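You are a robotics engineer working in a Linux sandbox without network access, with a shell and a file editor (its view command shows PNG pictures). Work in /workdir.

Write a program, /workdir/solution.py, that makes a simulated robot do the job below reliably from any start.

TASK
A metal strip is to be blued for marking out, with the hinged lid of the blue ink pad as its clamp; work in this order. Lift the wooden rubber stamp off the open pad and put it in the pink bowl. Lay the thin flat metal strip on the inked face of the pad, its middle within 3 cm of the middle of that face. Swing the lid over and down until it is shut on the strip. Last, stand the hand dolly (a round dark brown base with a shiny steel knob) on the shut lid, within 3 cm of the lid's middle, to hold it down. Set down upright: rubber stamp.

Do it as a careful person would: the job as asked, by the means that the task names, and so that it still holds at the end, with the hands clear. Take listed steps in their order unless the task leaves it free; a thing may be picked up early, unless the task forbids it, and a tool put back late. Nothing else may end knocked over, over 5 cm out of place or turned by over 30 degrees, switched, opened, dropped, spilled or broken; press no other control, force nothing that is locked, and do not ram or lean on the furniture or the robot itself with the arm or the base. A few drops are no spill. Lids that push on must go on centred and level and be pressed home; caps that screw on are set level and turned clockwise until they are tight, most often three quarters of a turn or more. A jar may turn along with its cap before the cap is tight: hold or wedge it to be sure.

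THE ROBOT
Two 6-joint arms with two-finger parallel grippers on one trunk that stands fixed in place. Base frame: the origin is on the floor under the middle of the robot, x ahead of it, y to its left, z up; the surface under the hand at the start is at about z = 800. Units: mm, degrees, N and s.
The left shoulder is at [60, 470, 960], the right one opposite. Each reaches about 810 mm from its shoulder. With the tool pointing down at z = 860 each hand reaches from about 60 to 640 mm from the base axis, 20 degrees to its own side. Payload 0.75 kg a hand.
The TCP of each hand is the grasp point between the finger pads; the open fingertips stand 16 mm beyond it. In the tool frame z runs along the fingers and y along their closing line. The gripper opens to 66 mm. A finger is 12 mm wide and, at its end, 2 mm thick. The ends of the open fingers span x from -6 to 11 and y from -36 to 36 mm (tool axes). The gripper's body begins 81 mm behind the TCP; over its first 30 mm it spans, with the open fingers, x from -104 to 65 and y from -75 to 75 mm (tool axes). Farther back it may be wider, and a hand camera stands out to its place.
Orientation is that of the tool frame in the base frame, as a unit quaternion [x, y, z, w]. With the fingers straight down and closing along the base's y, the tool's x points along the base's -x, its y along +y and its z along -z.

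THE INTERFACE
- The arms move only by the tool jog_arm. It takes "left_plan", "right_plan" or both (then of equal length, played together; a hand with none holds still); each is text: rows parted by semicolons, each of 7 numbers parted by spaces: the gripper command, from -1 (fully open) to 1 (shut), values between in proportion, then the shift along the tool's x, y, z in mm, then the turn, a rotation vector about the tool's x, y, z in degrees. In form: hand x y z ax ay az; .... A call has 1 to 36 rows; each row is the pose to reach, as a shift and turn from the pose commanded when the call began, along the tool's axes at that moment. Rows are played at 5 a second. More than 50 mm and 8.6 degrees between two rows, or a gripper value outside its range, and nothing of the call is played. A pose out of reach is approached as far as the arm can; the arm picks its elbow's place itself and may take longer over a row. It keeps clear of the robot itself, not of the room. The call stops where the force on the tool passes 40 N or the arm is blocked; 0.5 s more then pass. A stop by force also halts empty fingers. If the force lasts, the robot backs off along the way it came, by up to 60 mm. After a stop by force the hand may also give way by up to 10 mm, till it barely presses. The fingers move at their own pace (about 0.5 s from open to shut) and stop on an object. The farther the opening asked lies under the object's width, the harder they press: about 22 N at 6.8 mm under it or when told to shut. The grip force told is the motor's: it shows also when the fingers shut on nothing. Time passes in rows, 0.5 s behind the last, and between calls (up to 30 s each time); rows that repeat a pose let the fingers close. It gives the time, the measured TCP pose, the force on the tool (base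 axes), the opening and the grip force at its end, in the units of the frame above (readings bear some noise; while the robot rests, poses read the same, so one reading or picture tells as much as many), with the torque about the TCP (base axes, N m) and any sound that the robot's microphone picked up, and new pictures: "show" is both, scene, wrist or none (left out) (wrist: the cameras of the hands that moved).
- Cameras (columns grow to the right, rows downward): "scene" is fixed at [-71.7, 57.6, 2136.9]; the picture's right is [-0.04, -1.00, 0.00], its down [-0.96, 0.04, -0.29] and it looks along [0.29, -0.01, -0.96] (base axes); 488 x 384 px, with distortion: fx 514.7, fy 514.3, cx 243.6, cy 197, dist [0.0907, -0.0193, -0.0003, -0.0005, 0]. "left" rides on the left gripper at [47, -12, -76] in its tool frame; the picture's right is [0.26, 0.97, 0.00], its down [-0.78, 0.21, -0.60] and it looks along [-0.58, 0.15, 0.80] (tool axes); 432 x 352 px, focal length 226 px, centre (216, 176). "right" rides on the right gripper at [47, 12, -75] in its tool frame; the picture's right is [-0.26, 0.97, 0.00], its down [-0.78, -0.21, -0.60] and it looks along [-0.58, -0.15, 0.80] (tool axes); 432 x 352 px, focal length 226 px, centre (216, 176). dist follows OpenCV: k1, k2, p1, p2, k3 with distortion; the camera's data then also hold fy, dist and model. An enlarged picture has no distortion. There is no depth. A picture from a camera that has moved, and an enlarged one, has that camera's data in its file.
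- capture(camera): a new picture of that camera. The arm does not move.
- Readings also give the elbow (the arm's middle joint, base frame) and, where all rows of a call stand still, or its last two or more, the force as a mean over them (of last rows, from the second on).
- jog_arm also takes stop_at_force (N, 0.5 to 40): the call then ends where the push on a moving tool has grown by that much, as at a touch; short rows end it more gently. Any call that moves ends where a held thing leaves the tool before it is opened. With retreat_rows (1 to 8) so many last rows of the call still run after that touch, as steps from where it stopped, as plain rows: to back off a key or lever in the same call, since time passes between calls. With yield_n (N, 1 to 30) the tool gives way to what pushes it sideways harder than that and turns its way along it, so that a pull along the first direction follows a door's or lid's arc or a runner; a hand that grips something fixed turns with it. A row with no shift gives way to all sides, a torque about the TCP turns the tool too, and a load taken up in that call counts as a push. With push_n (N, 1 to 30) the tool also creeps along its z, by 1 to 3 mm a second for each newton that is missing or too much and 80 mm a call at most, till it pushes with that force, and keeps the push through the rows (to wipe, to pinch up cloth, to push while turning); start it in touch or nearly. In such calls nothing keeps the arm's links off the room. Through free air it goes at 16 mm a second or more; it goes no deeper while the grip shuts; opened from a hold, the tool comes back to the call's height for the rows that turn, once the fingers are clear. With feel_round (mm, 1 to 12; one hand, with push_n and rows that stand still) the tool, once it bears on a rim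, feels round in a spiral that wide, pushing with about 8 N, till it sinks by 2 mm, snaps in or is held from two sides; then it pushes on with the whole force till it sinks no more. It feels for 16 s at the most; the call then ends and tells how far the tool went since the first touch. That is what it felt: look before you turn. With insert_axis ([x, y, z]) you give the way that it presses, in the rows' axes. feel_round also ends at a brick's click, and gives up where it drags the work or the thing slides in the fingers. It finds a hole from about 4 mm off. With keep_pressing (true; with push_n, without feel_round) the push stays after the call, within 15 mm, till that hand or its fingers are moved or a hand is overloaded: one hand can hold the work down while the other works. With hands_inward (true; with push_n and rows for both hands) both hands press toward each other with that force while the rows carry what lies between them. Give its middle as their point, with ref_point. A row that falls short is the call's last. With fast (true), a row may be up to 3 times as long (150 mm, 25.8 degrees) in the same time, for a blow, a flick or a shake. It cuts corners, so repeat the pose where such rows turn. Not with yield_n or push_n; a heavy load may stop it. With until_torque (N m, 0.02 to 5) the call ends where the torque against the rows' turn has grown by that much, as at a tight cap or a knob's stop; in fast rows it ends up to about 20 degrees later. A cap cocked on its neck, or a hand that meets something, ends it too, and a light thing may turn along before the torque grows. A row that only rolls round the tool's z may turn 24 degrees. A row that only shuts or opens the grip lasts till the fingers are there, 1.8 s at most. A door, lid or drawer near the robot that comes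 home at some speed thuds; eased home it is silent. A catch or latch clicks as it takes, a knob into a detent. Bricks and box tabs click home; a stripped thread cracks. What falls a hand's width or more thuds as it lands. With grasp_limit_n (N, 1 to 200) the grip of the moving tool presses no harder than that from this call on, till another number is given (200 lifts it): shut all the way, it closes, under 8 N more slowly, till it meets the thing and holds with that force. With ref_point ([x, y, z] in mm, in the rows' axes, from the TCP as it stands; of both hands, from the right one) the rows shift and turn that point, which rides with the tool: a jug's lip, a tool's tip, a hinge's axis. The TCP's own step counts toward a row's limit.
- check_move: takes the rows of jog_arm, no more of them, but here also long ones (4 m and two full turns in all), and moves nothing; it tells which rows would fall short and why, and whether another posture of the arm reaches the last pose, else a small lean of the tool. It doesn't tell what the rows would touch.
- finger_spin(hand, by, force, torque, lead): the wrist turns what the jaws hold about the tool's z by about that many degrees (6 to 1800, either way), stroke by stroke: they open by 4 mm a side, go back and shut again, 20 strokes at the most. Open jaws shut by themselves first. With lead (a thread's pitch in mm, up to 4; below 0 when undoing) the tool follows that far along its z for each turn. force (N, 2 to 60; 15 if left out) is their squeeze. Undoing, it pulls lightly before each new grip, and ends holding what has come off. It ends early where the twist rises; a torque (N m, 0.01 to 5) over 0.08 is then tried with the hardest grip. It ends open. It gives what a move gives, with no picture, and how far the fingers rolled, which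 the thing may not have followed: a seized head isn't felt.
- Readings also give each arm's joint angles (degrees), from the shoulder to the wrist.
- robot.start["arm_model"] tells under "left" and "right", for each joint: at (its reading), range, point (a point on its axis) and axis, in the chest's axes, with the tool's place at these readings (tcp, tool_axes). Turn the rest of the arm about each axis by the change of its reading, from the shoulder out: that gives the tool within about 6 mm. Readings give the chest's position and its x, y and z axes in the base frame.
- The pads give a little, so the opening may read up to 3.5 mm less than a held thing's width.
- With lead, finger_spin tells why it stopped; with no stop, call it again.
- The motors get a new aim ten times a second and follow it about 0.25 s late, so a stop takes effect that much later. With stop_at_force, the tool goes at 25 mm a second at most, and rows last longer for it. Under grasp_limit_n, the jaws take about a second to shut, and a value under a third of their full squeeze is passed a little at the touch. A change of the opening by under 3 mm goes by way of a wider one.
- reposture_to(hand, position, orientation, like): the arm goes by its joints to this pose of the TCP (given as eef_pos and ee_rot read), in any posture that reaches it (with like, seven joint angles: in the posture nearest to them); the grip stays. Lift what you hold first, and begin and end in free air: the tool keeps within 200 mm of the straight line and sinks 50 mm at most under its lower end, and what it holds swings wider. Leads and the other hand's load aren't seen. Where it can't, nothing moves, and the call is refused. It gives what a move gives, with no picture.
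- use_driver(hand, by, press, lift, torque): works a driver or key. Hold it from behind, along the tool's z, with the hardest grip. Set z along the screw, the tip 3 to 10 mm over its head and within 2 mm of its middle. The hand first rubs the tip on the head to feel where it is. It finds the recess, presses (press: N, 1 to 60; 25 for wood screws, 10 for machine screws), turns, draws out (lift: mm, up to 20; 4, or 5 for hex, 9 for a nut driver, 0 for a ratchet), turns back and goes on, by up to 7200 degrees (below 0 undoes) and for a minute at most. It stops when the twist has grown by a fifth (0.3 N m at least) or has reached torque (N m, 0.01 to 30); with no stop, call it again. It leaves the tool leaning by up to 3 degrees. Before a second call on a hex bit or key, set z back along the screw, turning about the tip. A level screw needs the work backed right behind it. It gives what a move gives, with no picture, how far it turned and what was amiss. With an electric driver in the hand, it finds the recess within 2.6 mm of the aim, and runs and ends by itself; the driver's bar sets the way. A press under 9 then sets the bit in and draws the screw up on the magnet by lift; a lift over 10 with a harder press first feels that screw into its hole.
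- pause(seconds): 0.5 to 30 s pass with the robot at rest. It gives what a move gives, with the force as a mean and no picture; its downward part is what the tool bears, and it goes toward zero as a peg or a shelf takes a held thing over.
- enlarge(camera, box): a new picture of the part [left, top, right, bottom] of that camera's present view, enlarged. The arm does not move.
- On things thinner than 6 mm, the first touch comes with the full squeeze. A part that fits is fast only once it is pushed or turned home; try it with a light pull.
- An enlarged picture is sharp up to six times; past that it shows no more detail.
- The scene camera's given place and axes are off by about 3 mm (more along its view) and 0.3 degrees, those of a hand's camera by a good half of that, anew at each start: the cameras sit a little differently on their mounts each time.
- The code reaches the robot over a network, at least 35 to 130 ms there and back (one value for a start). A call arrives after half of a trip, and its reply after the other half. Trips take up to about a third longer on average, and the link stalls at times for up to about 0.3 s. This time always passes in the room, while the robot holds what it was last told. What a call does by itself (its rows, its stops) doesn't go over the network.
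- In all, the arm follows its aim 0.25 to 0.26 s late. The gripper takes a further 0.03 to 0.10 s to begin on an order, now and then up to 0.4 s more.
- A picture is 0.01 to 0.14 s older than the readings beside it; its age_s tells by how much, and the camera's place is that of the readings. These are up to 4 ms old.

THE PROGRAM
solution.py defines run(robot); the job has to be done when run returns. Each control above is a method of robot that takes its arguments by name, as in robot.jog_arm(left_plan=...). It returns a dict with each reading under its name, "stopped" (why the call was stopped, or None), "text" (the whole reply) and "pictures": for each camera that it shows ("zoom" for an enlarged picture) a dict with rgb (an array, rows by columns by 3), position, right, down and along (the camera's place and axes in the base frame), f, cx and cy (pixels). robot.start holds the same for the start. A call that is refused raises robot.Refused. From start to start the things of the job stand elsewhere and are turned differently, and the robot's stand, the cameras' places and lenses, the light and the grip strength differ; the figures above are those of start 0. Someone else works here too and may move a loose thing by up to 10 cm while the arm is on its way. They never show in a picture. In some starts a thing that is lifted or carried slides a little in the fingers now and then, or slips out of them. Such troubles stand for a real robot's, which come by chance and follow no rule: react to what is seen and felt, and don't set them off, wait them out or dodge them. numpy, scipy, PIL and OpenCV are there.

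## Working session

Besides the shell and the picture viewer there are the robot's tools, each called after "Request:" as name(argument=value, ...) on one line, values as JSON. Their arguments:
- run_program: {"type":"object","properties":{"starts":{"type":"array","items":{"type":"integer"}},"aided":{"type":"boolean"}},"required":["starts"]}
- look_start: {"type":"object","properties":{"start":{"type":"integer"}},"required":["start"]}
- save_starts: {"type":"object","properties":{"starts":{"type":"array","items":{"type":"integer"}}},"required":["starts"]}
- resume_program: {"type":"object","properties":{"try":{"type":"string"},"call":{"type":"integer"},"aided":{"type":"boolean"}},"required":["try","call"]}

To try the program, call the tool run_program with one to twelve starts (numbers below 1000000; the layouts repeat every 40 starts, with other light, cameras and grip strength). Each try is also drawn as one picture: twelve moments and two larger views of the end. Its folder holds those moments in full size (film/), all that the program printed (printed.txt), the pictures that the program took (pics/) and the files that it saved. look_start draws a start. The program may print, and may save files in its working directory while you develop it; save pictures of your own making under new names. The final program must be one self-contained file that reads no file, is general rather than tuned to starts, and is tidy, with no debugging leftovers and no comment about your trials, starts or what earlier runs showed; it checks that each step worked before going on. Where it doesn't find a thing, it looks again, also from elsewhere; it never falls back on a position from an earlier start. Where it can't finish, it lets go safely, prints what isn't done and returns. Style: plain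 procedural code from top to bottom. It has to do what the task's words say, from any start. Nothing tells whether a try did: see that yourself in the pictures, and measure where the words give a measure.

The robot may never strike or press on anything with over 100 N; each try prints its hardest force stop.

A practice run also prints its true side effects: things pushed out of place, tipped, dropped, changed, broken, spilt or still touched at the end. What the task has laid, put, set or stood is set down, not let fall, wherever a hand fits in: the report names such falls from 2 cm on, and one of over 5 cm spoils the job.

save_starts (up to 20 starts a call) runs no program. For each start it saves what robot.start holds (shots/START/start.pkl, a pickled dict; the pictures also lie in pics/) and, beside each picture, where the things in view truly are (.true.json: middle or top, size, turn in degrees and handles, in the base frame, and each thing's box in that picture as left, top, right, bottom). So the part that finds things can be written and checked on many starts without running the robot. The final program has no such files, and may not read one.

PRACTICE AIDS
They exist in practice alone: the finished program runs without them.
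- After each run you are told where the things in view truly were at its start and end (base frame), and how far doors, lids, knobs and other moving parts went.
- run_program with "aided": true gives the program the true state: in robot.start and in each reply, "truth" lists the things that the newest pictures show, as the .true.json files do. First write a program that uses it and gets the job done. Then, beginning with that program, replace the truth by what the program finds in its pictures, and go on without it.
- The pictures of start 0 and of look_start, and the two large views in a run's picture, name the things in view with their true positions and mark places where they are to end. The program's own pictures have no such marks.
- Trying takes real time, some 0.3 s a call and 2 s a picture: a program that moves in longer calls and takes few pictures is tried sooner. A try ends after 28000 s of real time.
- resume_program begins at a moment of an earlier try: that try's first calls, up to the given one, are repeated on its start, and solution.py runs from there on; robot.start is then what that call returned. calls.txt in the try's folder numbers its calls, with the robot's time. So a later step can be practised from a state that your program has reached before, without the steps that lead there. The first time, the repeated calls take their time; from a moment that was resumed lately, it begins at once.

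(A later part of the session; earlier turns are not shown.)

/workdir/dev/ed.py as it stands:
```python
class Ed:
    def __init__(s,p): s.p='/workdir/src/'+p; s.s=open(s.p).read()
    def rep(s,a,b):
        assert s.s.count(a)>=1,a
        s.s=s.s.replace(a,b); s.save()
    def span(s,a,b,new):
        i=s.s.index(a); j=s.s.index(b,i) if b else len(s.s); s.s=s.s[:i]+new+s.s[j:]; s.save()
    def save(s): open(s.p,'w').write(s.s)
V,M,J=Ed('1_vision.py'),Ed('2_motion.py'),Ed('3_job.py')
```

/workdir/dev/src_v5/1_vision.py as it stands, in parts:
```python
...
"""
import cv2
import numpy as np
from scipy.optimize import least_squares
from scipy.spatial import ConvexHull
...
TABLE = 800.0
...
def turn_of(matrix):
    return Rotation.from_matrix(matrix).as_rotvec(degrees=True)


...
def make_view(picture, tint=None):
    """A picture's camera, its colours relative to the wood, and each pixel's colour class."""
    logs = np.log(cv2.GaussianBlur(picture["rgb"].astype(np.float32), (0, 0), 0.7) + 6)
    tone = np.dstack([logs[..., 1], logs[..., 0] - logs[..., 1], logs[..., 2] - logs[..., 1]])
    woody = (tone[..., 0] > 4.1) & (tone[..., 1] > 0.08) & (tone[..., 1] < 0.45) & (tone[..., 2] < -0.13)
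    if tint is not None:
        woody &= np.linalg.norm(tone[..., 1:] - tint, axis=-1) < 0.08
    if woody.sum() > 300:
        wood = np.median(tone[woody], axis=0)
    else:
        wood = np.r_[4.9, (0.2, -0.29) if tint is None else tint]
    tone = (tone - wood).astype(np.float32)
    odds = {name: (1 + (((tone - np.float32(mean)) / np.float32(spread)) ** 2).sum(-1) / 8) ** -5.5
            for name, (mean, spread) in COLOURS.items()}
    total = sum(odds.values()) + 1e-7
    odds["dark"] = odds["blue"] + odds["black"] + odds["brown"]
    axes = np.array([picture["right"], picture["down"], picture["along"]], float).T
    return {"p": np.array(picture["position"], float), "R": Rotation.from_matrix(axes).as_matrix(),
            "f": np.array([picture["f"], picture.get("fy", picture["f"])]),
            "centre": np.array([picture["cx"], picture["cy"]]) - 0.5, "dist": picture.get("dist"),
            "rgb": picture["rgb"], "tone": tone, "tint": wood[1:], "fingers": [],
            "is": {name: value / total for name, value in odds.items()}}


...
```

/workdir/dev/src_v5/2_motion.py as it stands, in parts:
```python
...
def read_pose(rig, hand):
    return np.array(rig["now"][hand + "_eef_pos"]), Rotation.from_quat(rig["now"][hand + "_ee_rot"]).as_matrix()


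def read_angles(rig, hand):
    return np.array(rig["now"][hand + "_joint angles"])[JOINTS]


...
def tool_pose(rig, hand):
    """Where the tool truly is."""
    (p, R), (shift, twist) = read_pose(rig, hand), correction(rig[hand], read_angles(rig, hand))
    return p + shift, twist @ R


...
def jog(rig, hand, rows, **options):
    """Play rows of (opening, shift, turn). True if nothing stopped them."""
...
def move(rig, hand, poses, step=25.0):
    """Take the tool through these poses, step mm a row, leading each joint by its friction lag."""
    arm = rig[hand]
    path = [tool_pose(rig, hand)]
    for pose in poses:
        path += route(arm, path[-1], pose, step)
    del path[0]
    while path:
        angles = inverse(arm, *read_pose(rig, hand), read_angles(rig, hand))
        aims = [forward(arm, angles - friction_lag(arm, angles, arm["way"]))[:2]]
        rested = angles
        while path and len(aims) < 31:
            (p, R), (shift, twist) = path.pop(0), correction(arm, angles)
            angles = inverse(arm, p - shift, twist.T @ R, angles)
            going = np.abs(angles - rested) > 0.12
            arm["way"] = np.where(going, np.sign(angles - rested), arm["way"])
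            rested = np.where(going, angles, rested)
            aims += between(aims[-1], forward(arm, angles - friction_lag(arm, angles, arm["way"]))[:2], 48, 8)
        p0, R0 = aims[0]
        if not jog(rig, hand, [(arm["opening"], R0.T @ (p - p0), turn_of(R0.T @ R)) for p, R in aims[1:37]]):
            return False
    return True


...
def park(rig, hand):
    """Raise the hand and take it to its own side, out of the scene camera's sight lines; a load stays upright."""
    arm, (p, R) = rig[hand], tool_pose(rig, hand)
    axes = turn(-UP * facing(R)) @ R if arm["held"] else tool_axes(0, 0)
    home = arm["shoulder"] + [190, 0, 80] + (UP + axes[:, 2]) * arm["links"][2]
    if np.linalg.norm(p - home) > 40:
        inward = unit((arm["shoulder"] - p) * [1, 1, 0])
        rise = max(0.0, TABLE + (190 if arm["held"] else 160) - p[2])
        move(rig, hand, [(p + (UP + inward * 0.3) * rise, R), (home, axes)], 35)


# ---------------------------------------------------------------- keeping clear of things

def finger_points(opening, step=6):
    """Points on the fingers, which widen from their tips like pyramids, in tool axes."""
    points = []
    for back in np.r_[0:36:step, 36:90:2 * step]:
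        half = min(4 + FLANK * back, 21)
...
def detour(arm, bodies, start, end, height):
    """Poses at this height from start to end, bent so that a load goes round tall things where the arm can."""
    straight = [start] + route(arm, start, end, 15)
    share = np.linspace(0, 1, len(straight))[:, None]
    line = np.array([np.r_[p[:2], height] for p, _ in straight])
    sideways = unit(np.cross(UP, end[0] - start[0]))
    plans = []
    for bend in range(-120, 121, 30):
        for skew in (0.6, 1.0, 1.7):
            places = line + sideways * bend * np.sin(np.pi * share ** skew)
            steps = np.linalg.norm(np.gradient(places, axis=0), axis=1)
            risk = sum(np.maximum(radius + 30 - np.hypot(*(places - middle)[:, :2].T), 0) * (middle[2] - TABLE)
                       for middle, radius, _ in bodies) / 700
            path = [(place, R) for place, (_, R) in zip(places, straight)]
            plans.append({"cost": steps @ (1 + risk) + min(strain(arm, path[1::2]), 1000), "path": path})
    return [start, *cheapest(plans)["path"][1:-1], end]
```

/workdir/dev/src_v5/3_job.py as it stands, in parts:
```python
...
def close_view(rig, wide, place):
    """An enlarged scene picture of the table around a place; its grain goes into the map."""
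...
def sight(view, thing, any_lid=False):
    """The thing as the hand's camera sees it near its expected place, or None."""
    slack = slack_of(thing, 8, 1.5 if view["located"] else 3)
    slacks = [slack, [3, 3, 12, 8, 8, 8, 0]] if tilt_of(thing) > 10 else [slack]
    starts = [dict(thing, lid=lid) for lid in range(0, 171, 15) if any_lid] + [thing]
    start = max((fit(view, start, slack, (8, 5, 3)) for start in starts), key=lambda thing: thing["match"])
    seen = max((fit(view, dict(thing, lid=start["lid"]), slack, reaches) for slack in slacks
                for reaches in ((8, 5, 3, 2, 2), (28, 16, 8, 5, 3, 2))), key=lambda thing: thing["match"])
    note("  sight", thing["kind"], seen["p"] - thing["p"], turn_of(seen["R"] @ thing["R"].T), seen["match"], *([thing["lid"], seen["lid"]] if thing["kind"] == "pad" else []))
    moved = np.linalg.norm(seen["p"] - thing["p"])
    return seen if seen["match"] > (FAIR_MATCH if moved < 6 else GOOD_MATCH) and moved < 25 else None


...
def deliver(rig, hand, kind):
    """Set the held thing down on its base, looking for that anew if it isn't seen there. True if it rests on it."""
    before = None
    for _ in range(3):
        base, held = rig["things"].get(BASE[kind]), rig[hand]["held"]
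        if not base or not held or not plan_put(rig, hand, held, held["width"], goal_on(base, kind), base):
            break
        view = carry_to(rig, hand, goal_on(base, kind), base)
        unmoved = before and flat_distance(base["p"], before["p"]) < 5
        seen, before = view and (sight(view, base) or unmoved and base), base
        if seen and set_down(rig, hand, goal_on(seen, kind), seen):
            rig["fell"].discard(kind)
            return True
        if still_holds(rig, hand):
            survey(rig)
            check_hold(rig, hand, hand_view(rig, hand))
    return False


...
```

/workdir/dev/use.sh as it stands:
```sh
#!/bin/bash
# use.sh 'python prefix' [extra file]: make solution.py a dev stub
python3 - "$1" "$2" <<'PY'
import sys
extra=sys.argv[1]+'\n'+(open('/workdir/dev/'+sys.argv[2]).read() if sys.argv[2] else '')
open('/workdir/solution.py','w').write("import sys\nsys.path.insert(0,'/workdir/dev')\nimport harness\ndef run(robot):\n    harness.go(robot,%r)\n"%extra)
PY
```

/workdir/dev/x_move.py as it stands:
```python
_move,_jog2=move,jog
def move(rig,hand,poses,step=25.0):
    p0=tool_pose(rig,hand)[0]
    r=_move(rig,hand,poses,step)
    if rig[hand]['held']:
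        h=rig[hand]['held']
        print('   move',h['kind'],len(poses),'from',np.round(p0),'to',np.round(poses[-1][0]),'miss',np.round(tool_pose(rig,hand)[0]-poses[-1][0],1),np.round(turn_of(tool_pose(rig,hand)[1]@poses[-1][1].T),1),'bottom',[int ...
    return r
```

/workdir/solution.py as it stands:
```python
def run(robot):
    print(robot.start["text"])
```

```bash
cd /workdir && python - <<'E'
exec(open('dev/ed.py').read())
M.rep('''    """Take the tool through these poses, step mm a row, leading each joint by its friction lag."""
''','''    """Take the tool through these poses, step mm a row, leading each joint by its friction lag.

    True if it was neither stopped nor fell short.
    """
''')
M.rep('''        p0, R0 = aims[0]
        if not jog(rig, hand, [(arm["opening"], R0.T @ (p - p0), turn_of(R0.T @ R)) for p, R in aims[1:37]]):
            return False
''','''        (p0, R0), *aims = aims[:37]
        rows = [(arm["opening"], R0.T @ (p - p0), turn_of(R0.T @ R)) for p, R in aims]
        if not jog(rig, hand, rows) or np.linalg.norm(read_pose(rig, hand)[0] - aims[-1][0]) > 30:
            return False
''')
M.rep('''(home, axes)], 35)
''','''(home, axes)], 35)
    wrist_flipped = read_angles(rig, hand)[4] < 0
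    if wrist_flipped and not arm["held"] and tool_pose(rig, hand)[0][2] > TABLE + 150:
        with suppress(rig["robot"].Refused):
            rig["now"] = rig["robot"].reposture_to(hand=hand, position=home.tolist(),
                                                   orientation=Rotation.from_matrix(axes).as_quat().tolist(),
                                                   like=rig["robot"].start[hand + "_joint angles"])
            arm["way"] = np.zeros(6)
''')
V.rep('''"""
import cv2
''','''"""
from contextlib import suppress

import cv2
''')
M.rep('''    """Poses at this height from start to end, bent so that a load goes round tall things where the arm can."""
''','''    """Poses from start to end, bent so that a load goes round tall things where the arm can.

    They keep to this height, or come down evenly from a start that lies well above the end.
    """
''')
M.rep('''    line = np.array([np.r_[p[:2], height] for p, _ in straight])
''','''    line = np.array([p if start[0][2] > end[0][2] + 20 else np.r_[p[:2], height] for p, _ in straight])
''')
V.rep('''"tint": wood[1:], "fingers": [],''','''"tint": wood[1:], "fingers": [], "located": True,''')
J.rep('''    """The thing as the hand's camera sees it near its expected place, or None."""''','''    """The thing as the view shows it near its expected place, or None."""''')
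J.rep('''        seen, before = view and (sight(view, base) or unmoved and base), base
''','''        seen = view and (sight(view, base) or sight(close_view(rig, rig["wide"], base["p"]), base) or unmoved and base)
        before = base
''')
E
cat > dev/x_scene.py <<'E'
exec(open('/workdir/dev/x_move.py').read())
_carry=carry_to
_once=set()
def carry_to(rig,hand,goal,pad):
    v=_carry(rig,hand,goal,pad)
    if v and pad:
        m=rig['map'].copy(); print('SCENE',rig[hand]['held']['kind'],end=''); sight(close_view(rig,rig['wide'],pad['p']),pad); rig['map'][:]=m
        print('HAND ',rig[hand]['held']['kind'],end=''); sight(v,pad)
        k=rig[hand]['held']['kind']
        if k not in _once and RECARRY: _once.add(k); return None
    return v
E
dev/use.sh "RECARRY=True" x_scene.py; python dev/build.py /tmp/s.py
```

```text
undefined set()
1455 lines
```

Request:
run_program(starts=[244,251,247,242,246,248], aided=true)

```text
start 244: the program ran to its end; ended at 55 s after 40 calls; force stops 0; side effects: stamp is still touched; picture: runs/044_start244/film.png
truly, at the start (base frame, mm): rubber stamp middle [512.0, 50.0, 851.0], turned -90.0 degrees; pink bowl top [707.0, -167.0, 804.0], turned 111.0 degrees; aluminium offcut middle [444.0, 232.0, 801.0], turned -90.0 degrees; ink pad middle [522.0, 50.0, 806.0], turned -90.0 degrees; ink pad lid middle [583.0, 50.0, 841.0], turned to 120.6 degrees (shut 0.0, open 170.0); hand dolly middle [392.0, -214.0, 831.0], turned -29.0 degrees; wood chip middle [672.0, 220.0, 802.0], turned -90.0 degrees; pink bowl middle [707.0, -167.0, 828.0], turned 111.0 degrees
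truly, at the end (base frame, mm): rubber stamp middle [707.0, -169.0, 899.0], turned -109.0 degrees; aluminium offcut middle [444.0, 232.0, 801.0], turned -90.0 degrees; ink pad middle [516.0, 44.0, 806.0], turned -89.0 degrees; ink pad lid middle [580.0, 45.0, 838.0], turned to 126.1 degrees (shut 0.0, open 170.0); hand dolly middle [392.0, -214.0, 831.0], turned -29.0 degrees; pink bowl middle [707.0, -167.0, 828.0], turned 111.0 degrees; small tin lid middle [915.0, -88.0, 825.0], turned -4.0 degrees; small tin lid middle [917.0, -86.0, 815.0], turned 3.0 degrees; small tin lid middle [915.0, -84.0, 805.0], turned -4.0 degrees; large loaf tin set middle [695.0, -500.0, 855.0], turned -90.0 degrees; wood chip middle [672.0, 220.0, 802.0], turned -90.0 degrees; large tin lid middle [965.0, -488.0, 825.0], turned 3.0 degrees; large tin lid middle [965.0, -484.0, 805.0], turned 3.0 degrees; large tin lid middle [968.0, -486.0, 815.0], turned -4.0 degrees
truly, parts that move: ink pad lid turns from 0 (shut) to 170 (open) degrees: 120.6 at the start, 120.6 to 126.1 on the way, 126.1 at the end
Traceback (most recent call last):
  File "/workdir/dev/harness.py", line 36, in sight
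    r=si(view,thing,*a,**k); rec.append(dict(what='sight',i=view['index'],view=light(view),thing=thing,seen=r)); return r
                                                            ~~~~^^^^^^^^^
KeyError: 'index'

start 251: the program ran to its end; ended at 27 s after 19 calls; force stops 0; side effects: stamp is still touched; picture: runs/044_start251/film.png
truly, at the start (base frame, mm): rubber stamp middle [501.0, 50.0, 851.0], turned -90.0 degrees; pink bowl top [658.0, -169.0, 804.0], turned -116.0 degrees; aluminium offcut middle [594.0, 184.0, 801.0], turned -90.0 degrees; ink pad middle [511.0, 50.0, 806.0], turned -90.0 degrees; ink pad lid middle [572.0, 50.0, 841.0], turned to 120.6 degrees (shut 0.0, open 170.0); hand dolly middle [377.0, -184.0, 831.0], turned 25.0 degrees; wood chip middle [661.0, 220.0, 802.0], turned -90.0 degrees
truly, at the end (base frame, mm): rubber stamp middle [658.0, -169.0, 899.0], turned -111.0 degrees; aluminium offcut middle [594.0, 184.0, 801.0], turned -90.0 degrees; ink pad middle [511.0, 50.0, 806.0], turned -90.0 degrees; ink pad lid middle [572.0, 50.0, 840.0], turned to 120.6 degrees (shut 0.0, open 170.0); hand dolly middle [377.0, -184.0, 831.0], turned 25.0 degrees; pink bowl middle [658.0, -169.0, 828.0], turned -116.0 degrees; small tin lid middle [915.0, -88.0, 825.0], turned -4.0 degrees; small tin lid middle [917.0, -86.0, 815.0], turned 3.0 degrees; small tin lid middle [915.0, -84.0, 805.0], turned -4.0 degrees; large loaf tin set middle [695.0, -500.0, 855.0], turned -90.0 degrees; wood chip middle [661.0, 220.0, 802.0], turned -90.0 degrees
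truly, parts that move: ink pad lid turns from 0 (shut) to 170 (open) degrees: 120.6 at the start, 120.6 to 120.6 on the way, 120.6 at the end
Traceback (most recent call last):
  File "/workdir/dev/harness.py", line 36, in sight
    r=si(view,thing,*a,**k); rec.append(dict(what='sight',i=view['index'],view=light(view),thing=thing,seen=r)); return r
                                                            ~~~~^^^^^^^^^
KeyError: 'index'

start 247: the program ran to its end; ended at 28 s after 19 calls; force stops 0; side effects: stamp is still touched; picture: runs/044_start247/film.png
truly, at the start (base frame, mm): rubber stamp middle [440.0, 62.0, 851.0], turned -90.0 degrees; pink bowl top [656.0, -114.0, 804.0], turned 23.0 degrees; aluminium offcut middle [409.0, 240.0, 801.0], turned -90.0 degrees; ink pad middle [450.0, 62.0, 806.0], turned -90.0 degrees; ink pad lid middle [511.0, 62.0, 841.0], turned to 120.6 degrees (shut 0.0, open 170.0); hand dolly middle [313.0, 55.0, 831.0], turned -180.0 degrees; pink bowl middle [656.0, -114.0, 828.0], turned 23.0 degrees; wood chip middle [600.0, 232.0, 802.0], turned -90.0 degrees
truly, at the end (base frame, mm): rubber stamp middle [655.0, -112.0, 902.0], turned -113.0 degrees; aluminium offcut middle [409.0, 240.0, 801.0], turned -90.0 degrees; ink pad middle [450.0, 61.0, 806.0], turned -90.0 degrees; ink pad lid middle [512.0, 61.0, 840.0], turned to 121.1 degrees (shut 0.0, open 170.0); hand dolly middle [313.0, 55.0, 831.0], turned -180.0 degrees; pink bowl middle [656.0, -114.0, 828.0], turned 23.0 degrees; small tin lid middle [915.0, -138.0, 825.0], turned -4.0 degrees; small tin lid middle [917.0, -136.0, 815.0], turned 4.0 degrees; small tin lid middle [915.0, -134.0, 805.0], turned -4.0 degrees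; wood chip middle [600.0, 232.0, 802.0], turned -90.0 degrees; large loaf tin set middle [695.0, -550.0, 855.0], turned -90.0 degrees
truly, parts that move: ink pad lid turns from 0 (shut) to 170 (open) degrees: 120.6 at the start, 120.6 to 121.1 on the way, 121.1 at the end
Traceback (most recent call last):
  File "/workdir/dev/harness.py", line 36, in sight
    r=si(view,thing,*a,**k); rec.append(dict(what='sight',i=view['index'],view=light(view),thing=thing,seen=r)); return r
                                                            ~~~~^^^^^^^^^
KeyError: 'index'

start 242: the program ran to its end; ended at 32 s after 24 calls; force stops 0; side effects: stamp is still touched; picture: runs/044_start242/film.png
truly, at the start (base frame, mm): rubber stamp middle [561.0, -50.0, 851.0], turned -90.0 degrees; pink bowl top [699.0, -232.0, 804.0], turned 154.0 degrees; aluminium offcut middle [582.0, 106.0, 801.0], turned -90.0 degrees; ink pad middle [571.0, -50.0, 806.0], turned -90.0 degrees; ink pad lid middle [632.0, -50.0, 841.0], turned to 120.6 degrees (shut 0.0, open 170.0); hand dolly middle [353.0, -182.0, 831.0], turned -114.0 degrees; pink bowl middle [699.0, -232.0, 828.0], turned 154.0 degrees; wood chip middle [721.0, 120.0, 802.0], turned -90.0 degrees
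truly, at the end (base frame, mm): rubber stamp middle [702.0, -231.0, 898.0], turned -110.0 degrees; aluminium offcut middle [582.0, 106.0, 801.0], turned -90.0 degrees; ink pad middle [571.0, -51.0, 806.0], turned -90.0 degrees; ink pad lid middle [633.0, -51.0, 840.0], turned to 120.9 degrees (shut 0.0, open 170.0); hand dolly middle [353.0, -182.0, 831.0], turned -114.0 degrees; pink bowl middle [699.0, -232.0, 828.0], turned 154.0 degrees; small tin lid middle [915.0, -188.0, 825.0], turned -4.0 degrees; small tin lid middle [917.0, -186.0, 815.0], turned 3.0 degrees; small tin lid middle [915.0, -184.0, 805.0], turned -4.0 degrees; large loaf tin set middle [695.0, -600.0, 855.0], turned -90.0 degrees; wood chip middle [721.0, 120.0, 802.0], turned -90.0 degrees
truly, parts that move: ink pad lid turns from 0 (shut) to 170 (open) degrees: 120.6 at the start, 120.6 to 120.9 on the way, 120.9 at the end
Traceback (most recent call last):
  File "/workdir/dev/harness.py", line 36, in sight
    r=si(view,thing,*a,**k); rec.append(dict(what='sight',i=view['index'],view=light(view),thing=thing,seen=r)); return r
                                                            ~~~~^^^^^^^^^
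KeyError: 'index'

start 246: the program ran to its end; ended at 69 s after 49 calls; force stops 0; side effects: stamp is still touched; picture: runs/044_start246/film.png
truly, at the start (base frame, mm): rubber stamp middle [624.0, 150.0, 851.0], turned -90.0 degrees; pink bowl top [595.0, -77.0, 804.0], turned -78.0 degrees; aluminium offcut middle [623.0, 285.0, 801.0], turned -90.0 degrees; ink pad middle [634.0, 150.0, 806.0], turned -90.0 degrees; ink pad lid middle [695.0, 150.0, 841.0], turned to 120.6 degrees (shut 0.0, open 170.0); hand dolly middle [478.0, 138.0, 831.0], turned 27.0 degrees; pink bowl middle [595.0, -77.0, 828.0], turned -78.0 degrees
truly, at the end (base frame, mm): rubber stamp middle [593.0, -74.0, 909.0], turned -132.0 degrees; aluminium offcut middle [623.0, 285.0, 801.0], turned -90.0 degrees; ink pad middle [633.0, 149.0, 806.0], turned -90.0 degrees; ink pad lid middle [695.0, 149.0, 840.0], turned to 121.2 degrees (shut 0.0, open 170.0); hand dolly middle [478.0, 138.0, 831.0], turned 27.0 degrees; pink bowl middle [595.0, -77.0, 828.0], turned -78.0 degrees; small tin lid middle [915.0, 12.0, 825.0], turned -4.0 degrees; large loaf tin set middle [695.0, -400.0, 855.0], turned -90.0 degrees; small tin lid middle [917.0, 14.0, 815.0], turned 4.0 degrees; small tin lid middle [915.0, 16.0, 805.0], turned -4.0 degrees
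truly, parts that move: ink pad lid turns from 0 (shut) to 170 (open) degrees: 120.6 at the start, 120.6 to 121.2 on the way, 121.2 at the end
Traceback (most recent call last):
  File "/workdir/dev/harness.py", line 36, in sight
    r=si(view,thing,*a,**k); rec.append(dict(what='sight',i=view['index'],view=light(view),thing=thing,seen=r)); return r
                                                            ~~~~^^^^^^^^^
KeyError: 'index'

start 248: the program ran to its end; ended at 29 s after 20 calls; force stops 0; side effects: stamp is still touched; picture: runs/044_start248/film.png
truly, at the start (base frame, mm): rubber stamp middle [355.0, 50.0, 851.0], turned -90.0 degrees; pink bowl top [567.0, -172.0, 804.0], turned 17.0 degrees; aluminium offcut middle [275.0, 100.0, 801.0], turned -90.0 degrees; ink pad middle [365.0, 50.0, 806.0], turned -90.0 degrees; ink pad lid middle [426.0, 50.0, 841.0], turned to 120.6 degrees (shut 0.0, open 170.0); hand dolly middle [271.0, 35.0, 831.0], turned 21.0 degrees; wood chip middle [515.0, 220.0, 802.0], turned -90.0 degrees; pink bowl middle [567.0, -172.0, 828.0], turned 17.0 degrees
truly, at the end (base frame, mm): rubber stamp middle [567.0, -169.0, 899.0], turned -119.0 degrees; aluminium offcut middle [275.0, 100.0, 801.0], turned -90.0 degrees; ink pad middle [365.0, 50.0, 806.0], turned -90.0 degrees; ink pad lid middle [426.0, 50.0, 841.0], turned to 120.6 degrees (shut 0.0, open 170.0); hand dolly middle [271.0, 35.0, 831.0], turned 21.0 degrees; pink bowl middle [567.0, -172.0, 828.0], turned 17.0 degrees; large loaf tin set middle [695.0, -500.0, 855.0], turned -90.0 degrees; small tin lid middle [915.0, -88.0, 825.0], turned -4.0 degrees; small tin lid middle [917.0, -86.0, 815.0], turned 4.0 degrees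; small tin lid middle [915.0, -84.0, 805.0], turned -4.0 degrees; wood chip middle [515.0, 220.0, 802.0], turned -90.0 degrees
truly, parts that move: ink pad lid turns from 0 (shut) to 170 (open) degrees: 120.6 at the start, 120.6 to 120.6 on the way, 120.6 at the end
Traceback (most recent call last):
  File "/workdir/dev/harness.py", line 36, in sight
    r=si(view,thing,*a,**k); rec.append(dict(what='sight',i=view['index'],view=light(view),thing=thing,seen=r)); return r
                                                            ~~~~^^^^^^^^^
KeyError: 'index'
```

```bash
cd /workdir && sed -i "s/i=view\['index'\],view=light(view),thing/i=view.get('index',index()),view=light(view),thing/" dev/harness.py; for s in 244 246; do grep -v "scene \(strip\|dolly\|bowl\)\|^  File\|^    " runs/044_start$s/debug.txt | cut -c1-150; echo; done; grep -c STEP runs/039_start244/debug.txt; grep "STEP" runs/039_start244/debug.txt | tr '\n' ' '
```

```text
  scene pad [519.6  54.3 800. ] 0.1 119.97 0.99
  scene stamp [509.   54.6 813. ] -1.1 0.0 1.0
STEP stamp 1 clock 6.0
pick stamp right 51.3 z [ 48.3  56.5 -66.9] 28.0 54.0 [ 705.5 -161.9  804. ]
  locate right 235 [-0.3  0.8  2.9] [-0.3  0.8  2.9] [ 2.4  2.3 -1.6]
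  locate right 104 [-0.1  0.4  0.3] [ 2.8 -1.6  3.3] [ 2.4  2.4 -2.1]
  sight stamp [-1.2 -1.3  0.6] [0.  0.  2.4] 0.9
  locate right 67 [-0.2  0.6 -0.3] [ 2.8 -0.9  3.4] [ 2.4  2.4 -2. ]
  sight stamp [ 0.5  1.1 -1.1] [-0.  -0.  -0.1] 0.88
  miss [ 0.9  1.7 -1.6]
  width 28.1 25.7
!! stopped 15 stopped in row 4 (right hand): the held thing left the tool; the commanded pose is now the measured one
   move stamp 2 from [507.  52. 881.] to [503.  46. 898.] miss [0.8 0.1 3. ] [ 0.  -1.1 -0.1] bottom 
  locate right 72 [ 0.   0.2 -0.2] [ 2.7 -0.7  3.2] [ 2.5  2.3 -1.9]
  LOST
  scene pad [514.8  46.2 800. ] 1.2 124.83 0.97
  scene stamp [497.9  37.2 813. ] 7.3 0.0 0.99
STEP stamp 2 clock 30.3
pick stamp right 54.1 z [ 48.6  56.2 -66.9] 28.0 54.0 [ 705.4 -161.9  804. ]
  locate right 222 [-0.  -0.7 -0.1] [-0.4  0.7  2.3] [ 2.4  2.2 -1.8]
  locate right 108 [-0.1  0.   0.2] [ 2.9 -1.5  2.8] [ 2.4  2.3 -2.1]
  sight stamp [-1.2 -0.9  0.1] [0.  0.  2.8] 0.93
  locate right 68 [-0.1  0.2 -0.1] [ 3.2 -1.   3.3] [ 2.3  2.3 -2.1]
  sight stamp [ 0.3  0.7 -0.7] [-0. -0. -1.] 0.91
  miss [ 1.2 -0.8 -0.7]
  width 28.1 25.9
   move stamp 2 from [493.  37. 879.] to [489.  31. 896.] miss [ 1.9  0.3 -1.3] [-0.2 -0.2 -0.5] bottom 
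  locate right 78 [ 0.1 -0.   0.1] [ 3.1 -1.   3.3] [ 2.4  2.3 -2.1]
  hold [2.1 0.8 4.3] [-0.  -1.2 -1.1] 0.85 28.1
   move stamp 21 from [491.  31. 895.] to [ 704. -163.  930.] miss [ 0.  -0.9 -1.7] [0.5 0.5 0.2] bottom [30, 30, 30, 30, 30, 30, 30, 30, 22, 22, 22, 
  locate right 25 [-0.2 -1.2 -0.9] [ 1.8 -1.   2.4] [ 3.1  1.3 -1.5]
  hold [2.1 1.  5.8] [1.2 0.8 1.1] 0.79 28.1
SCENE stamp  sight bowl [0.5 0.1 0.6] [ 0. -0. -0.] 0.87
Traceback (most recent call last):
KeyError: 'index'

  scene pad [632.2 149.2 800. ] -0.2 119.55 0.92
  scene stamp [622. 150. 813.] 0.7 0.0 1.0
STEP stamp 1 clock 6.0
pick stamp left 74.0 z [ 40.8 -23.2 -88.3] 28.0 54.0 [400.   0. 800.]
  locate left 187 [-0.4  3.5  2.4] [-0.4  3.5  2.4] [-3.2  1.4  3. ]
  locate left 190 [ 0.1  0.2 -0.1] [-0.4  3.8  2.1] [-3.3  1.4  2.9]
  sight stamp [-2.1  1.   1.6] [ 0.   0.  -0.7] 0.87
  locate left 64 [-0.   0.3  0. ] [0.  4.6 2.2] [-3.3  1.4  3.1]
  sight stamp [-0.1  0.1 -0.4] [ 0.  -0.   0.1] 0.84
  miss [ 0.6 -1.   1.3]
  width 28.1 18.9
   move stamp 2 from [619. 152. 882.] to [615. 154. 901.] miss [ 0.6  0.  -2.6] [ 0.4  0.4 -0. ] bottom 
  locate left 101 [0.1 0.3 0. ] [-0.   4.8  2.2] [-3.3  1.4  2.9]
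  hold [ 1.7 -1.7  5.8] [-0.5 -0.   0.1] 0.76 28.1
   move stamp 19 from [615. 154. 898.] to [401.   2. 928.] miss [4.  0.6 3.4] [ 0.  -0.5  0.6] bottom [29, 29, 29, 29, 29, 25, 21, 21, 25, 25, 25, 25,
  locate left 150 [ 0.2 -1.5 -0.2] [0.3 3.1 2. ] [-2.2  2.5  3.3]
  hold [ 1.  -1.9  6.7] [-0.9 -0.7 -0.3] 0.62 28.1
   move stamp 2 from [405.   1. 931.] to [400.   3. 876.] miss [-3.  -0.4 -2.9] [-0.1  0.3 -0. ] bottom 
   move stamp 1 from [397.   3. 873.] to [400.   3. 876.] miss [ 1.   1.4 -0. ] [ 0.4  0.1 -0.6] bottom 
   move stamp 1 from [401.   4. 876.] to [401.   4. 874.] miss [0.2 0.3 0.3] [-0.2 -0.4  0.1] bottom 
   move stamp 1 from [402.   5. 874.] to [402.   5. 872.] miss [ 0.5 -0.3 -0.6] [ 0. -0.  0.] bottom 
   move stamp 1 from [402.   4. 871.] to [402.   4. 869.] miss [0.  0.  0.4] [ 0. -0.  0.] bottom 
   move stamp 1 from [402.   4. 869.] to [402.   4. 866.] miss [ 0.5 -0.8  2.3] [-0.2 -0.1  0. ] bottom 
   move stamp 1 from [402.   4. 869.] to [402.   4. 866.] miss [ 0.3 -0.5  2.5] [-0.2 -0.2 -0. ] bottom 
  touch True [2.7 0.2 0.3] tilt 0.8
   move stamp 1 from [402.   5. 867.] to [394.  17. 926.] miss [ 0.5 -1.3  3.6] [-0.2  0.3  0.4] bottom 
  scene pad [631.6 147.9 800. ] 0.0 120.17 0.92
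  scene stamp [402.9   1.  800. ] 157.0 0.0 1.0
STEP stamp 2 clock 47.8
pick stamp right 32.0 z [ 31.2  42.8 -84.8] 28.0 54.0 [593.2 -76.7 804. ]
  locate right 263 [-1.9 -1.  -4. ] [-1.9 -1.  -4. ] [-1.8 -1.3  1.4]
  locate right 249 [ 0.   0.3 -0.1] [-2.2 -0.6 -4.3] [-1.8 -1.3  1.5]
  sight stamp [ 0.2 -0.4 -0.8] [-0.  -0.  -1.2] 0.93
  locate right 90 [ 0.2 -0.1  0.2] [-2.7 -0.3 -4. ] [-1.8 -1.2  1.6]
  sight stamp [-0.2  0.2 -0.5] [-0.  -0.  -0.4] 0.8
  miss [ 0.1 -1.3 -0.5]
  width 26.6 19.6
   move stamp 2 from [403.   3. 866.] to [400.  -2. 884.] miss [-3.6 -3.  -3.1] [-0.3  0.4  0.3] bottom 
  locate right 148 [-0.1  0.1 -0.1] [-2.7 -0.3 -4.1] [-1.8 -1.2  1.6]
  hold [ 3.4 -0.2  4.5] [ 1.5 -1.4 -0.4] 0.79 26.6
   move stamp 16 from [396.  -5. 881.] to [594. -76. 932.] miss [-1.1  0.4  2.9] [ 0.5  0.1 -0.4] bottom [22, 22, 22, 22, 22, 22, 70, 74, 74, 74, 73, 
  locate right 80 [0.4 1.3 0.4] [-1.9  0.3 -4. ] [-2.1 -0.8  1. ]
  hold [3.2 0.2 4.5] [ 0.3 -0.5  0. ] 0.87 26.6
SCENE stamp  sight bowl [0.3 0.2 0.6] [-0. -0.  0.] 0.89
Traceback (most recent call last):
KeyError: 'index'

8
STEP stamp 1 clock 6.1 STEP stamp 2 clock 41.5 STEP strip 1 clock 41.5 STEP strip 2 clock 63.5 STEP strip 3 clock 100.6 STEP lid 1 clock 134.2 STEP lid 2 clock 159.2 STEP dolly 1 clock 189.0 
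```

```bash
cd /workdir && sed -n '/touch True/,/STEP lid 1/p' runs/039_start244/debug.txt | grep -v "scene \(pad\|dolly\|bowl\)\|^   move\|locate" | cut -c1-150 | head -48
```

```text
  touch True [2.1 0.7 0.3] tilt 0.6
  scene stamp [ 708. -160.  800.] 156.3 0.0 1.0
  scene strip [439.9 236.7 800. ] -179.6 0.0 1.0
STEP stamp 2 clock 41.5
  around bowl None 0.0
  around bowl None 0.0
  around bowl None 0.0
  around bowl [ 674.  -122.4  800. ] 0.07
  around bowl None 0.0
  around bowl [ 705.3 -162.1  800. ] 0.9
STEP strip 1 clock 41.5
pick strip left 20.8 z [  0.2 -27.6 -96.1] 16.0 42.0 [519.1  55.1 813. ]
  sight strip [-0.3  0.9  1.1] [-0. -0. -0.] 1.0
  sight strip [0. 0. 0.] [-0.  0.  0.] 0.0
  scene stamp [ 708.  -160.1  800. ] 156.2 0.0 1.0
  scene strip [394.4 289.7 800. ] -6.4 0.0 1.0
STEP strip 2 clock 63.5
pick strip left 25.9 z [  3.1  27.4 -96.1] 16.0 42.0 [519.2  55.2 813. ]
  sight strip [-0.1 -0.3  0.6] [ 0.  -0.   0.1] 1.0
  sight strip [-0.  -0.2  0.2] [-0.   0.  -0.1] 1.0
  miss [0.5 0.4 0.6]
  width 15.1 22.8
  hold [ 5.8 -0.2 16.8] [-0.2 -0.3 -0.3] 0.92 15.1
  hold [ 6.2 -0.8 23.1] [-0.4  7.4  0.6] 0.88 6.2
  sight pad [-0.2  0.2 -0.9] [-0.   0.   0.3] 0.88 120.17 126.48
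!! stopped 73 stopped in row 1 (left hand): the held thing left the tool; the commanded pose is now the measured one
  touch False [ 1.7 -4.5 28.9] tilt 7.7
  scene stamp [ 707.9 -160.3  800. ] -23.8 0.0 1.0
  scene strip [518.6  52.3 813. ] 27.9 0.0 1.0
STEP strip 3 clock 100.6
pick strip left 22.2 z [ 12.9 -24.4 -96.1] 16.0 42.0 [519.1  55.1 813. ]
  sight strip [-1.   1.2  2.4] [-0. -0.  0.] 1.0
  sight strip [-0.2  0.1 -0.3] [0.  0.  0.2] 1.0
  miss [ 0.7  0.8 -0.6]
  width 14.8 24.2
  hold [ 5.6 -0.4 15.8] [-0.3  0.2  0.3] 0.92 14.8
  hold [ 5.6 -0.5 16. ] [ 0.2 -0.3 -0.3] 0.92 14.8
  sight pad [-7.3 -3.8 -1.7] [0.  0.  1.3] 0.87 120.18 123.46
  touch True [2.3 0.2 2.9] tilt 0.5
  scene stamp [ 707.9 -160.2  800. ] 156.1 0.0 1.0
  scene strip [512.5  50.3 813. ] 27.2 0.0 1.0
STEP lid 1 clock 134.2
  touch True [2.3 0.5 2.9] tilt 0.7
  scene stamp [ 708.  -160.1  800. ] 156.2 0.0 1.0
```

Request:
run_program(starts=[244,251,247,242,246,248], aided=true)

```text
start 244: the program ran to its end; ended at 219 s after 172 calls; force stops 0; side effects: none; picture: runs/045_start244/film.png
truly, at the start (base frame, mm): rubber stamp middle [512.0, 50.0, 851.0], turned -90.0 degrees; pink bowl top [707.0, -167.0, 804.0], turned 111.0 degrees; aluminium offcut middle [444.0, 232.0, 801.0], turned -90.0 degrees; ink pad middle [522.0, 50.0, 806.0], turned -90.0 degrees; ink pad lid middle [583.0, 50.0, 841.0], turned to 120.6 degrees (shut 0.0, open 170.0); hand dolly middle [392.0, -214.0, 831.0], turned -29.0 degrees; wood chip middle [672.0, 220.0, 802.0], turned -90.0 degrees; pink bowl middle [707.0, -167.0, 828.0], turned 111.0 degrees
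truly, at the end (base frame, mm): rubber stamp middle [706.0, -164.0, 842.0], turned -111.0 degrees; ink pad middle [520.0, 51.0, 806.0], turned -90.0 degrees; ink pad lid middle [519.0, 51.0, 817.0], turned to 0.6 degrees (shut 0.0, open 170.0); hand dolly middle [516.0, 51.0, 850.0], turned 4.0 degrees
truly, parts that move: ink pad lid turns from 0 (shut) to 170 (open) degrees: 120.6 at the start, 0.3 to 121.4 on the way, 0.6 at the end

start 251: the program ran to its end; ended at 268 s after 209 calls; force stops 0; side effects: none; picture: runs/045_start251/film.png
truly, at the start (base frame, mm): rubber stamp middle [501.0, 50.0, 851.0], turned -90.0 degrees; pink bowl top [658.0, -169.0, 804.0], turned -116.0 degrees; aluminium offcut middle [594.0, 184.0, 801.0], turned -90.0 degrees; ink pad middle [511.0, 50.0, 806.0], turned -90.0 degrees; ink pad lid middle [572.0, 50.0, 841.0], turned to 120.6 degrees (shut 0.0, open 170.0); hand dolly middle [377.0, -184.0, 831.0], turned 25.0 degrees; wood chip middle [661.0, 220.0, 802.0], turned -90.0 degrees
truly, at the end (base frame, mm): rubber stamp middle [660.0, -168.0, 842.0], turned -113.0 degrees; pink bowl top [659.0, -169.0, 804.0], turned -116.0 degrees; ink pad middle [509.0, 49.0, 806.0], turned -90.0 degrees; ink pad lid middle [509.0, 49.0, 817.0], turned to 0.6 degrees (shut 0.0, open 170.0); hand dolly middle [507.0, 52.0, 850.0], turned 12.0 degrees
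truly, parts that move: ink pad lid turns from 0 (shut) to 170 (open) degrees: 120.6 at the start, 0.3 to 121 on the way, 0.6 at the end

start 247: the program ran to its end; ended at 224 s after 171 calls; force stops 0; side effects: none; picture: runs/045_start247/film.png
truly, at the start (base frame, mm): rubber stamp middle [440.0, 62.0, 851.0], turned -90.0 degrees; pink bowl top [656.0, -114.0, 804.0], turned 23.0 degrees; aluminium offcut middle [409.0, 240.0, 801.0], turned -90.0 degrees; ink pad middle [450.0, 62.0, 806.0], turned -90.0 degrees; ink pad lid middle [511.0, 62.0, 841.0], turned to 120.6 degrees (shut 0.0, open 170.0); hand dolly middle [313.0, 55.0, 831.0], turned -180.0 degrees; pink bowl middle [656.0, -114.0, 828.0], turned 23.0 degrees; wood chip middle [600.0, 232.0, 802.0], turned -90.0 degrees
truly, at the end (base frame, mm): rubber stamp middle [656.0, -112.0, 842.0], turned -114.0 degrees; pink bowl top [657.0, -114.0, 804.0], turned 23.0 degrees; ink pad middle [450.0, 63.0, 806.0], turned -90.0 degrees; ink pad lid middle [449.0, 63.0, 816.0], turned to 0.6 degrees (shut 0.0, open 170.0); hand dolly middle [449.0, 65.0, 850.0], turned -166.0 degrees
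truly, parts that move: ink pad lid turns from 0 (shut) to 170 (open) degrees: 120.6 at the start, 0.6 to 121.7 on the way, 0.6 at the end

start 242: the program ran to its end; ended at 231 s after 167 calls; force stops 0; side effects: none; picture: runs/045_start242/film.png
truly, at the start (base frame, mm): rubber stamp middle [561.0, -50.0, 851.0], turned -90.0 degrees; pink bowl top [699.0, -232.0, 804.0], turned 154.0 degrees; aluminium offcut middle [582.0, 106.0, 801.0], turned -90.0 degrees; ink pad middle [571.0, -50.0, 806.0], turned -90.0 degrees; ink pad lid middle [632.0, -50.0, 841.0], turned to 120.6 degrees (shut 0.0, open 170.0); hand dolly middle [353.0, -182.0, 831.0], turned -114.0 degrees; pink bowl middle [699.0, -232.0, 828.0], turned 154.0 degrees; wood chip middle [721.0, 120.0, 802.0], turned -90.0 degrees
truly, at the end (base frame, mm): rubber stamp middle [700.0, -231.0, 842.0], turned -110.0 degrees; aluminium offcut middle [575.0, -52.0, 814.0], turned -47.0 degrees; ink pad middle [570.0, -52.0, 806.0], turned -90.0 degrees; ink pad lid middle [569.0, -52.0, 817.0], turned to 0.7 degrees (shut 0.0, open 170.0); hand dolly middle [568.0, -54.0, 850.0], turned -119.0 degrees
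truly, parts that move: ink pad lid turns from 0 (shut) to 170 (open) degrees: 120.6 at the start, 0.3 to 121.6 on the way, 0.7 at the end

start 246: the program ran to its end; ended at 537 s after 376 calls; force stops 1, the hardest at 40 N; side effects: none; picture: runs/045_start246/film.png
truly, at the start (base frame, mm): rubber stamp middle [624.0, 150.0, 851.0], turned -90.0 degrees; pink bowl top [595.0, -77.0, 804.0], turned -78.0 degrees; aluminium offcut middle [623.0, 285.0, 801.0], turned -90.0 degrees; ink pad middle [634.0, 150.0, 806.0], turned -90.0 degrees; ink pad lid middle [695.0, 150.0, 841.0], turned to 120.6 degrees (shut 0.0, open 170.0); hand dolly middle [478.0, 138.0, 831.0], turned 27.0 degrees; pink bowl middle [595.0, -77.0, 828.0], turned -78.0 degrees
truly, at the end (base frame, mm): rubber stamp middle [579.0, -98.0, 842.0], turned -61.0 degrees; pink bowl top [593.0, -84.0, 804.0], turned -79.0 degrees; aluminium offcut middle [642.0, 150.0, 814.0], turned -51.0 degrees; ink pad middle [640.0, 152.0, 806.0], turned -91.0 degrees; ink pad lid middle [715.0, 151.0, 812.0], turned to 169.1 degrees (shut 0.0, open 170.0); hand dolly middle [478.0, 138.0, 831.0], turned 27.0 degrees
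truly, parts that move: ink pad lid turns from 0 (shut) to 170 (open) degrees: 120.6 at the start, 120.6 to 170 on the way, 169.1 at the end

start 248: the program ran to its end; ended at 212 s after 161 calls; force stops 0; side effects: none; picture: runs/045_start248/film.png
truly, at the start (base frame, mm): rubber stamp middle [355.0, 50.0, 851.0], turned -90.0 degrees; pink bowl top [567.0, -172.0, 804.0], turned 17.0 degrees; aluminium offcut middle [275.0, 100.0, 801.0], turned -90.0 degrees; ink pad middle [365.0, 50.0, 806.0], turned -90.0 degrees; ink pad lid middle [426.0, 50.0, 841.0], turned to 120.6 degrees (shut 0.0, open 170.0); hand dolly middle [271.0, 35.0, 831.0], turned 21.0 degrees; wood chip middle [515.0, 220.0, 802.0], turned -90.0 degrees; pink bowl middle [567.0, -172.0, 828.0], turned 17.0 degrees
truly, at the end (base frame, mm): rubber stamp middle [567.0, -169.0, 842.0], turned -118.0 degrees; pink bowl top [568.0, -172.0, 804.0], turned 18.0 degrees; ink pad middle [366.0, 52.0, 806.0], turned -90.0 degrees; ink pad lid middle [365.0, 52.0, 817.0], turned to 0.6 degrees (shut 0.0, open 170.0); hand dolly middle [367.0, 51.0, 850.0], turned 30.0 degrees; wood chip middle [515.0, 220.0, 802.0], turned -90.0 degrees
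truly, parts that move: ink pad lid turns from 0 (shut) to 170 (open) degrees: 120.6 at the start, 0.6 to 121.8 on the way, 0.6 at the end
```

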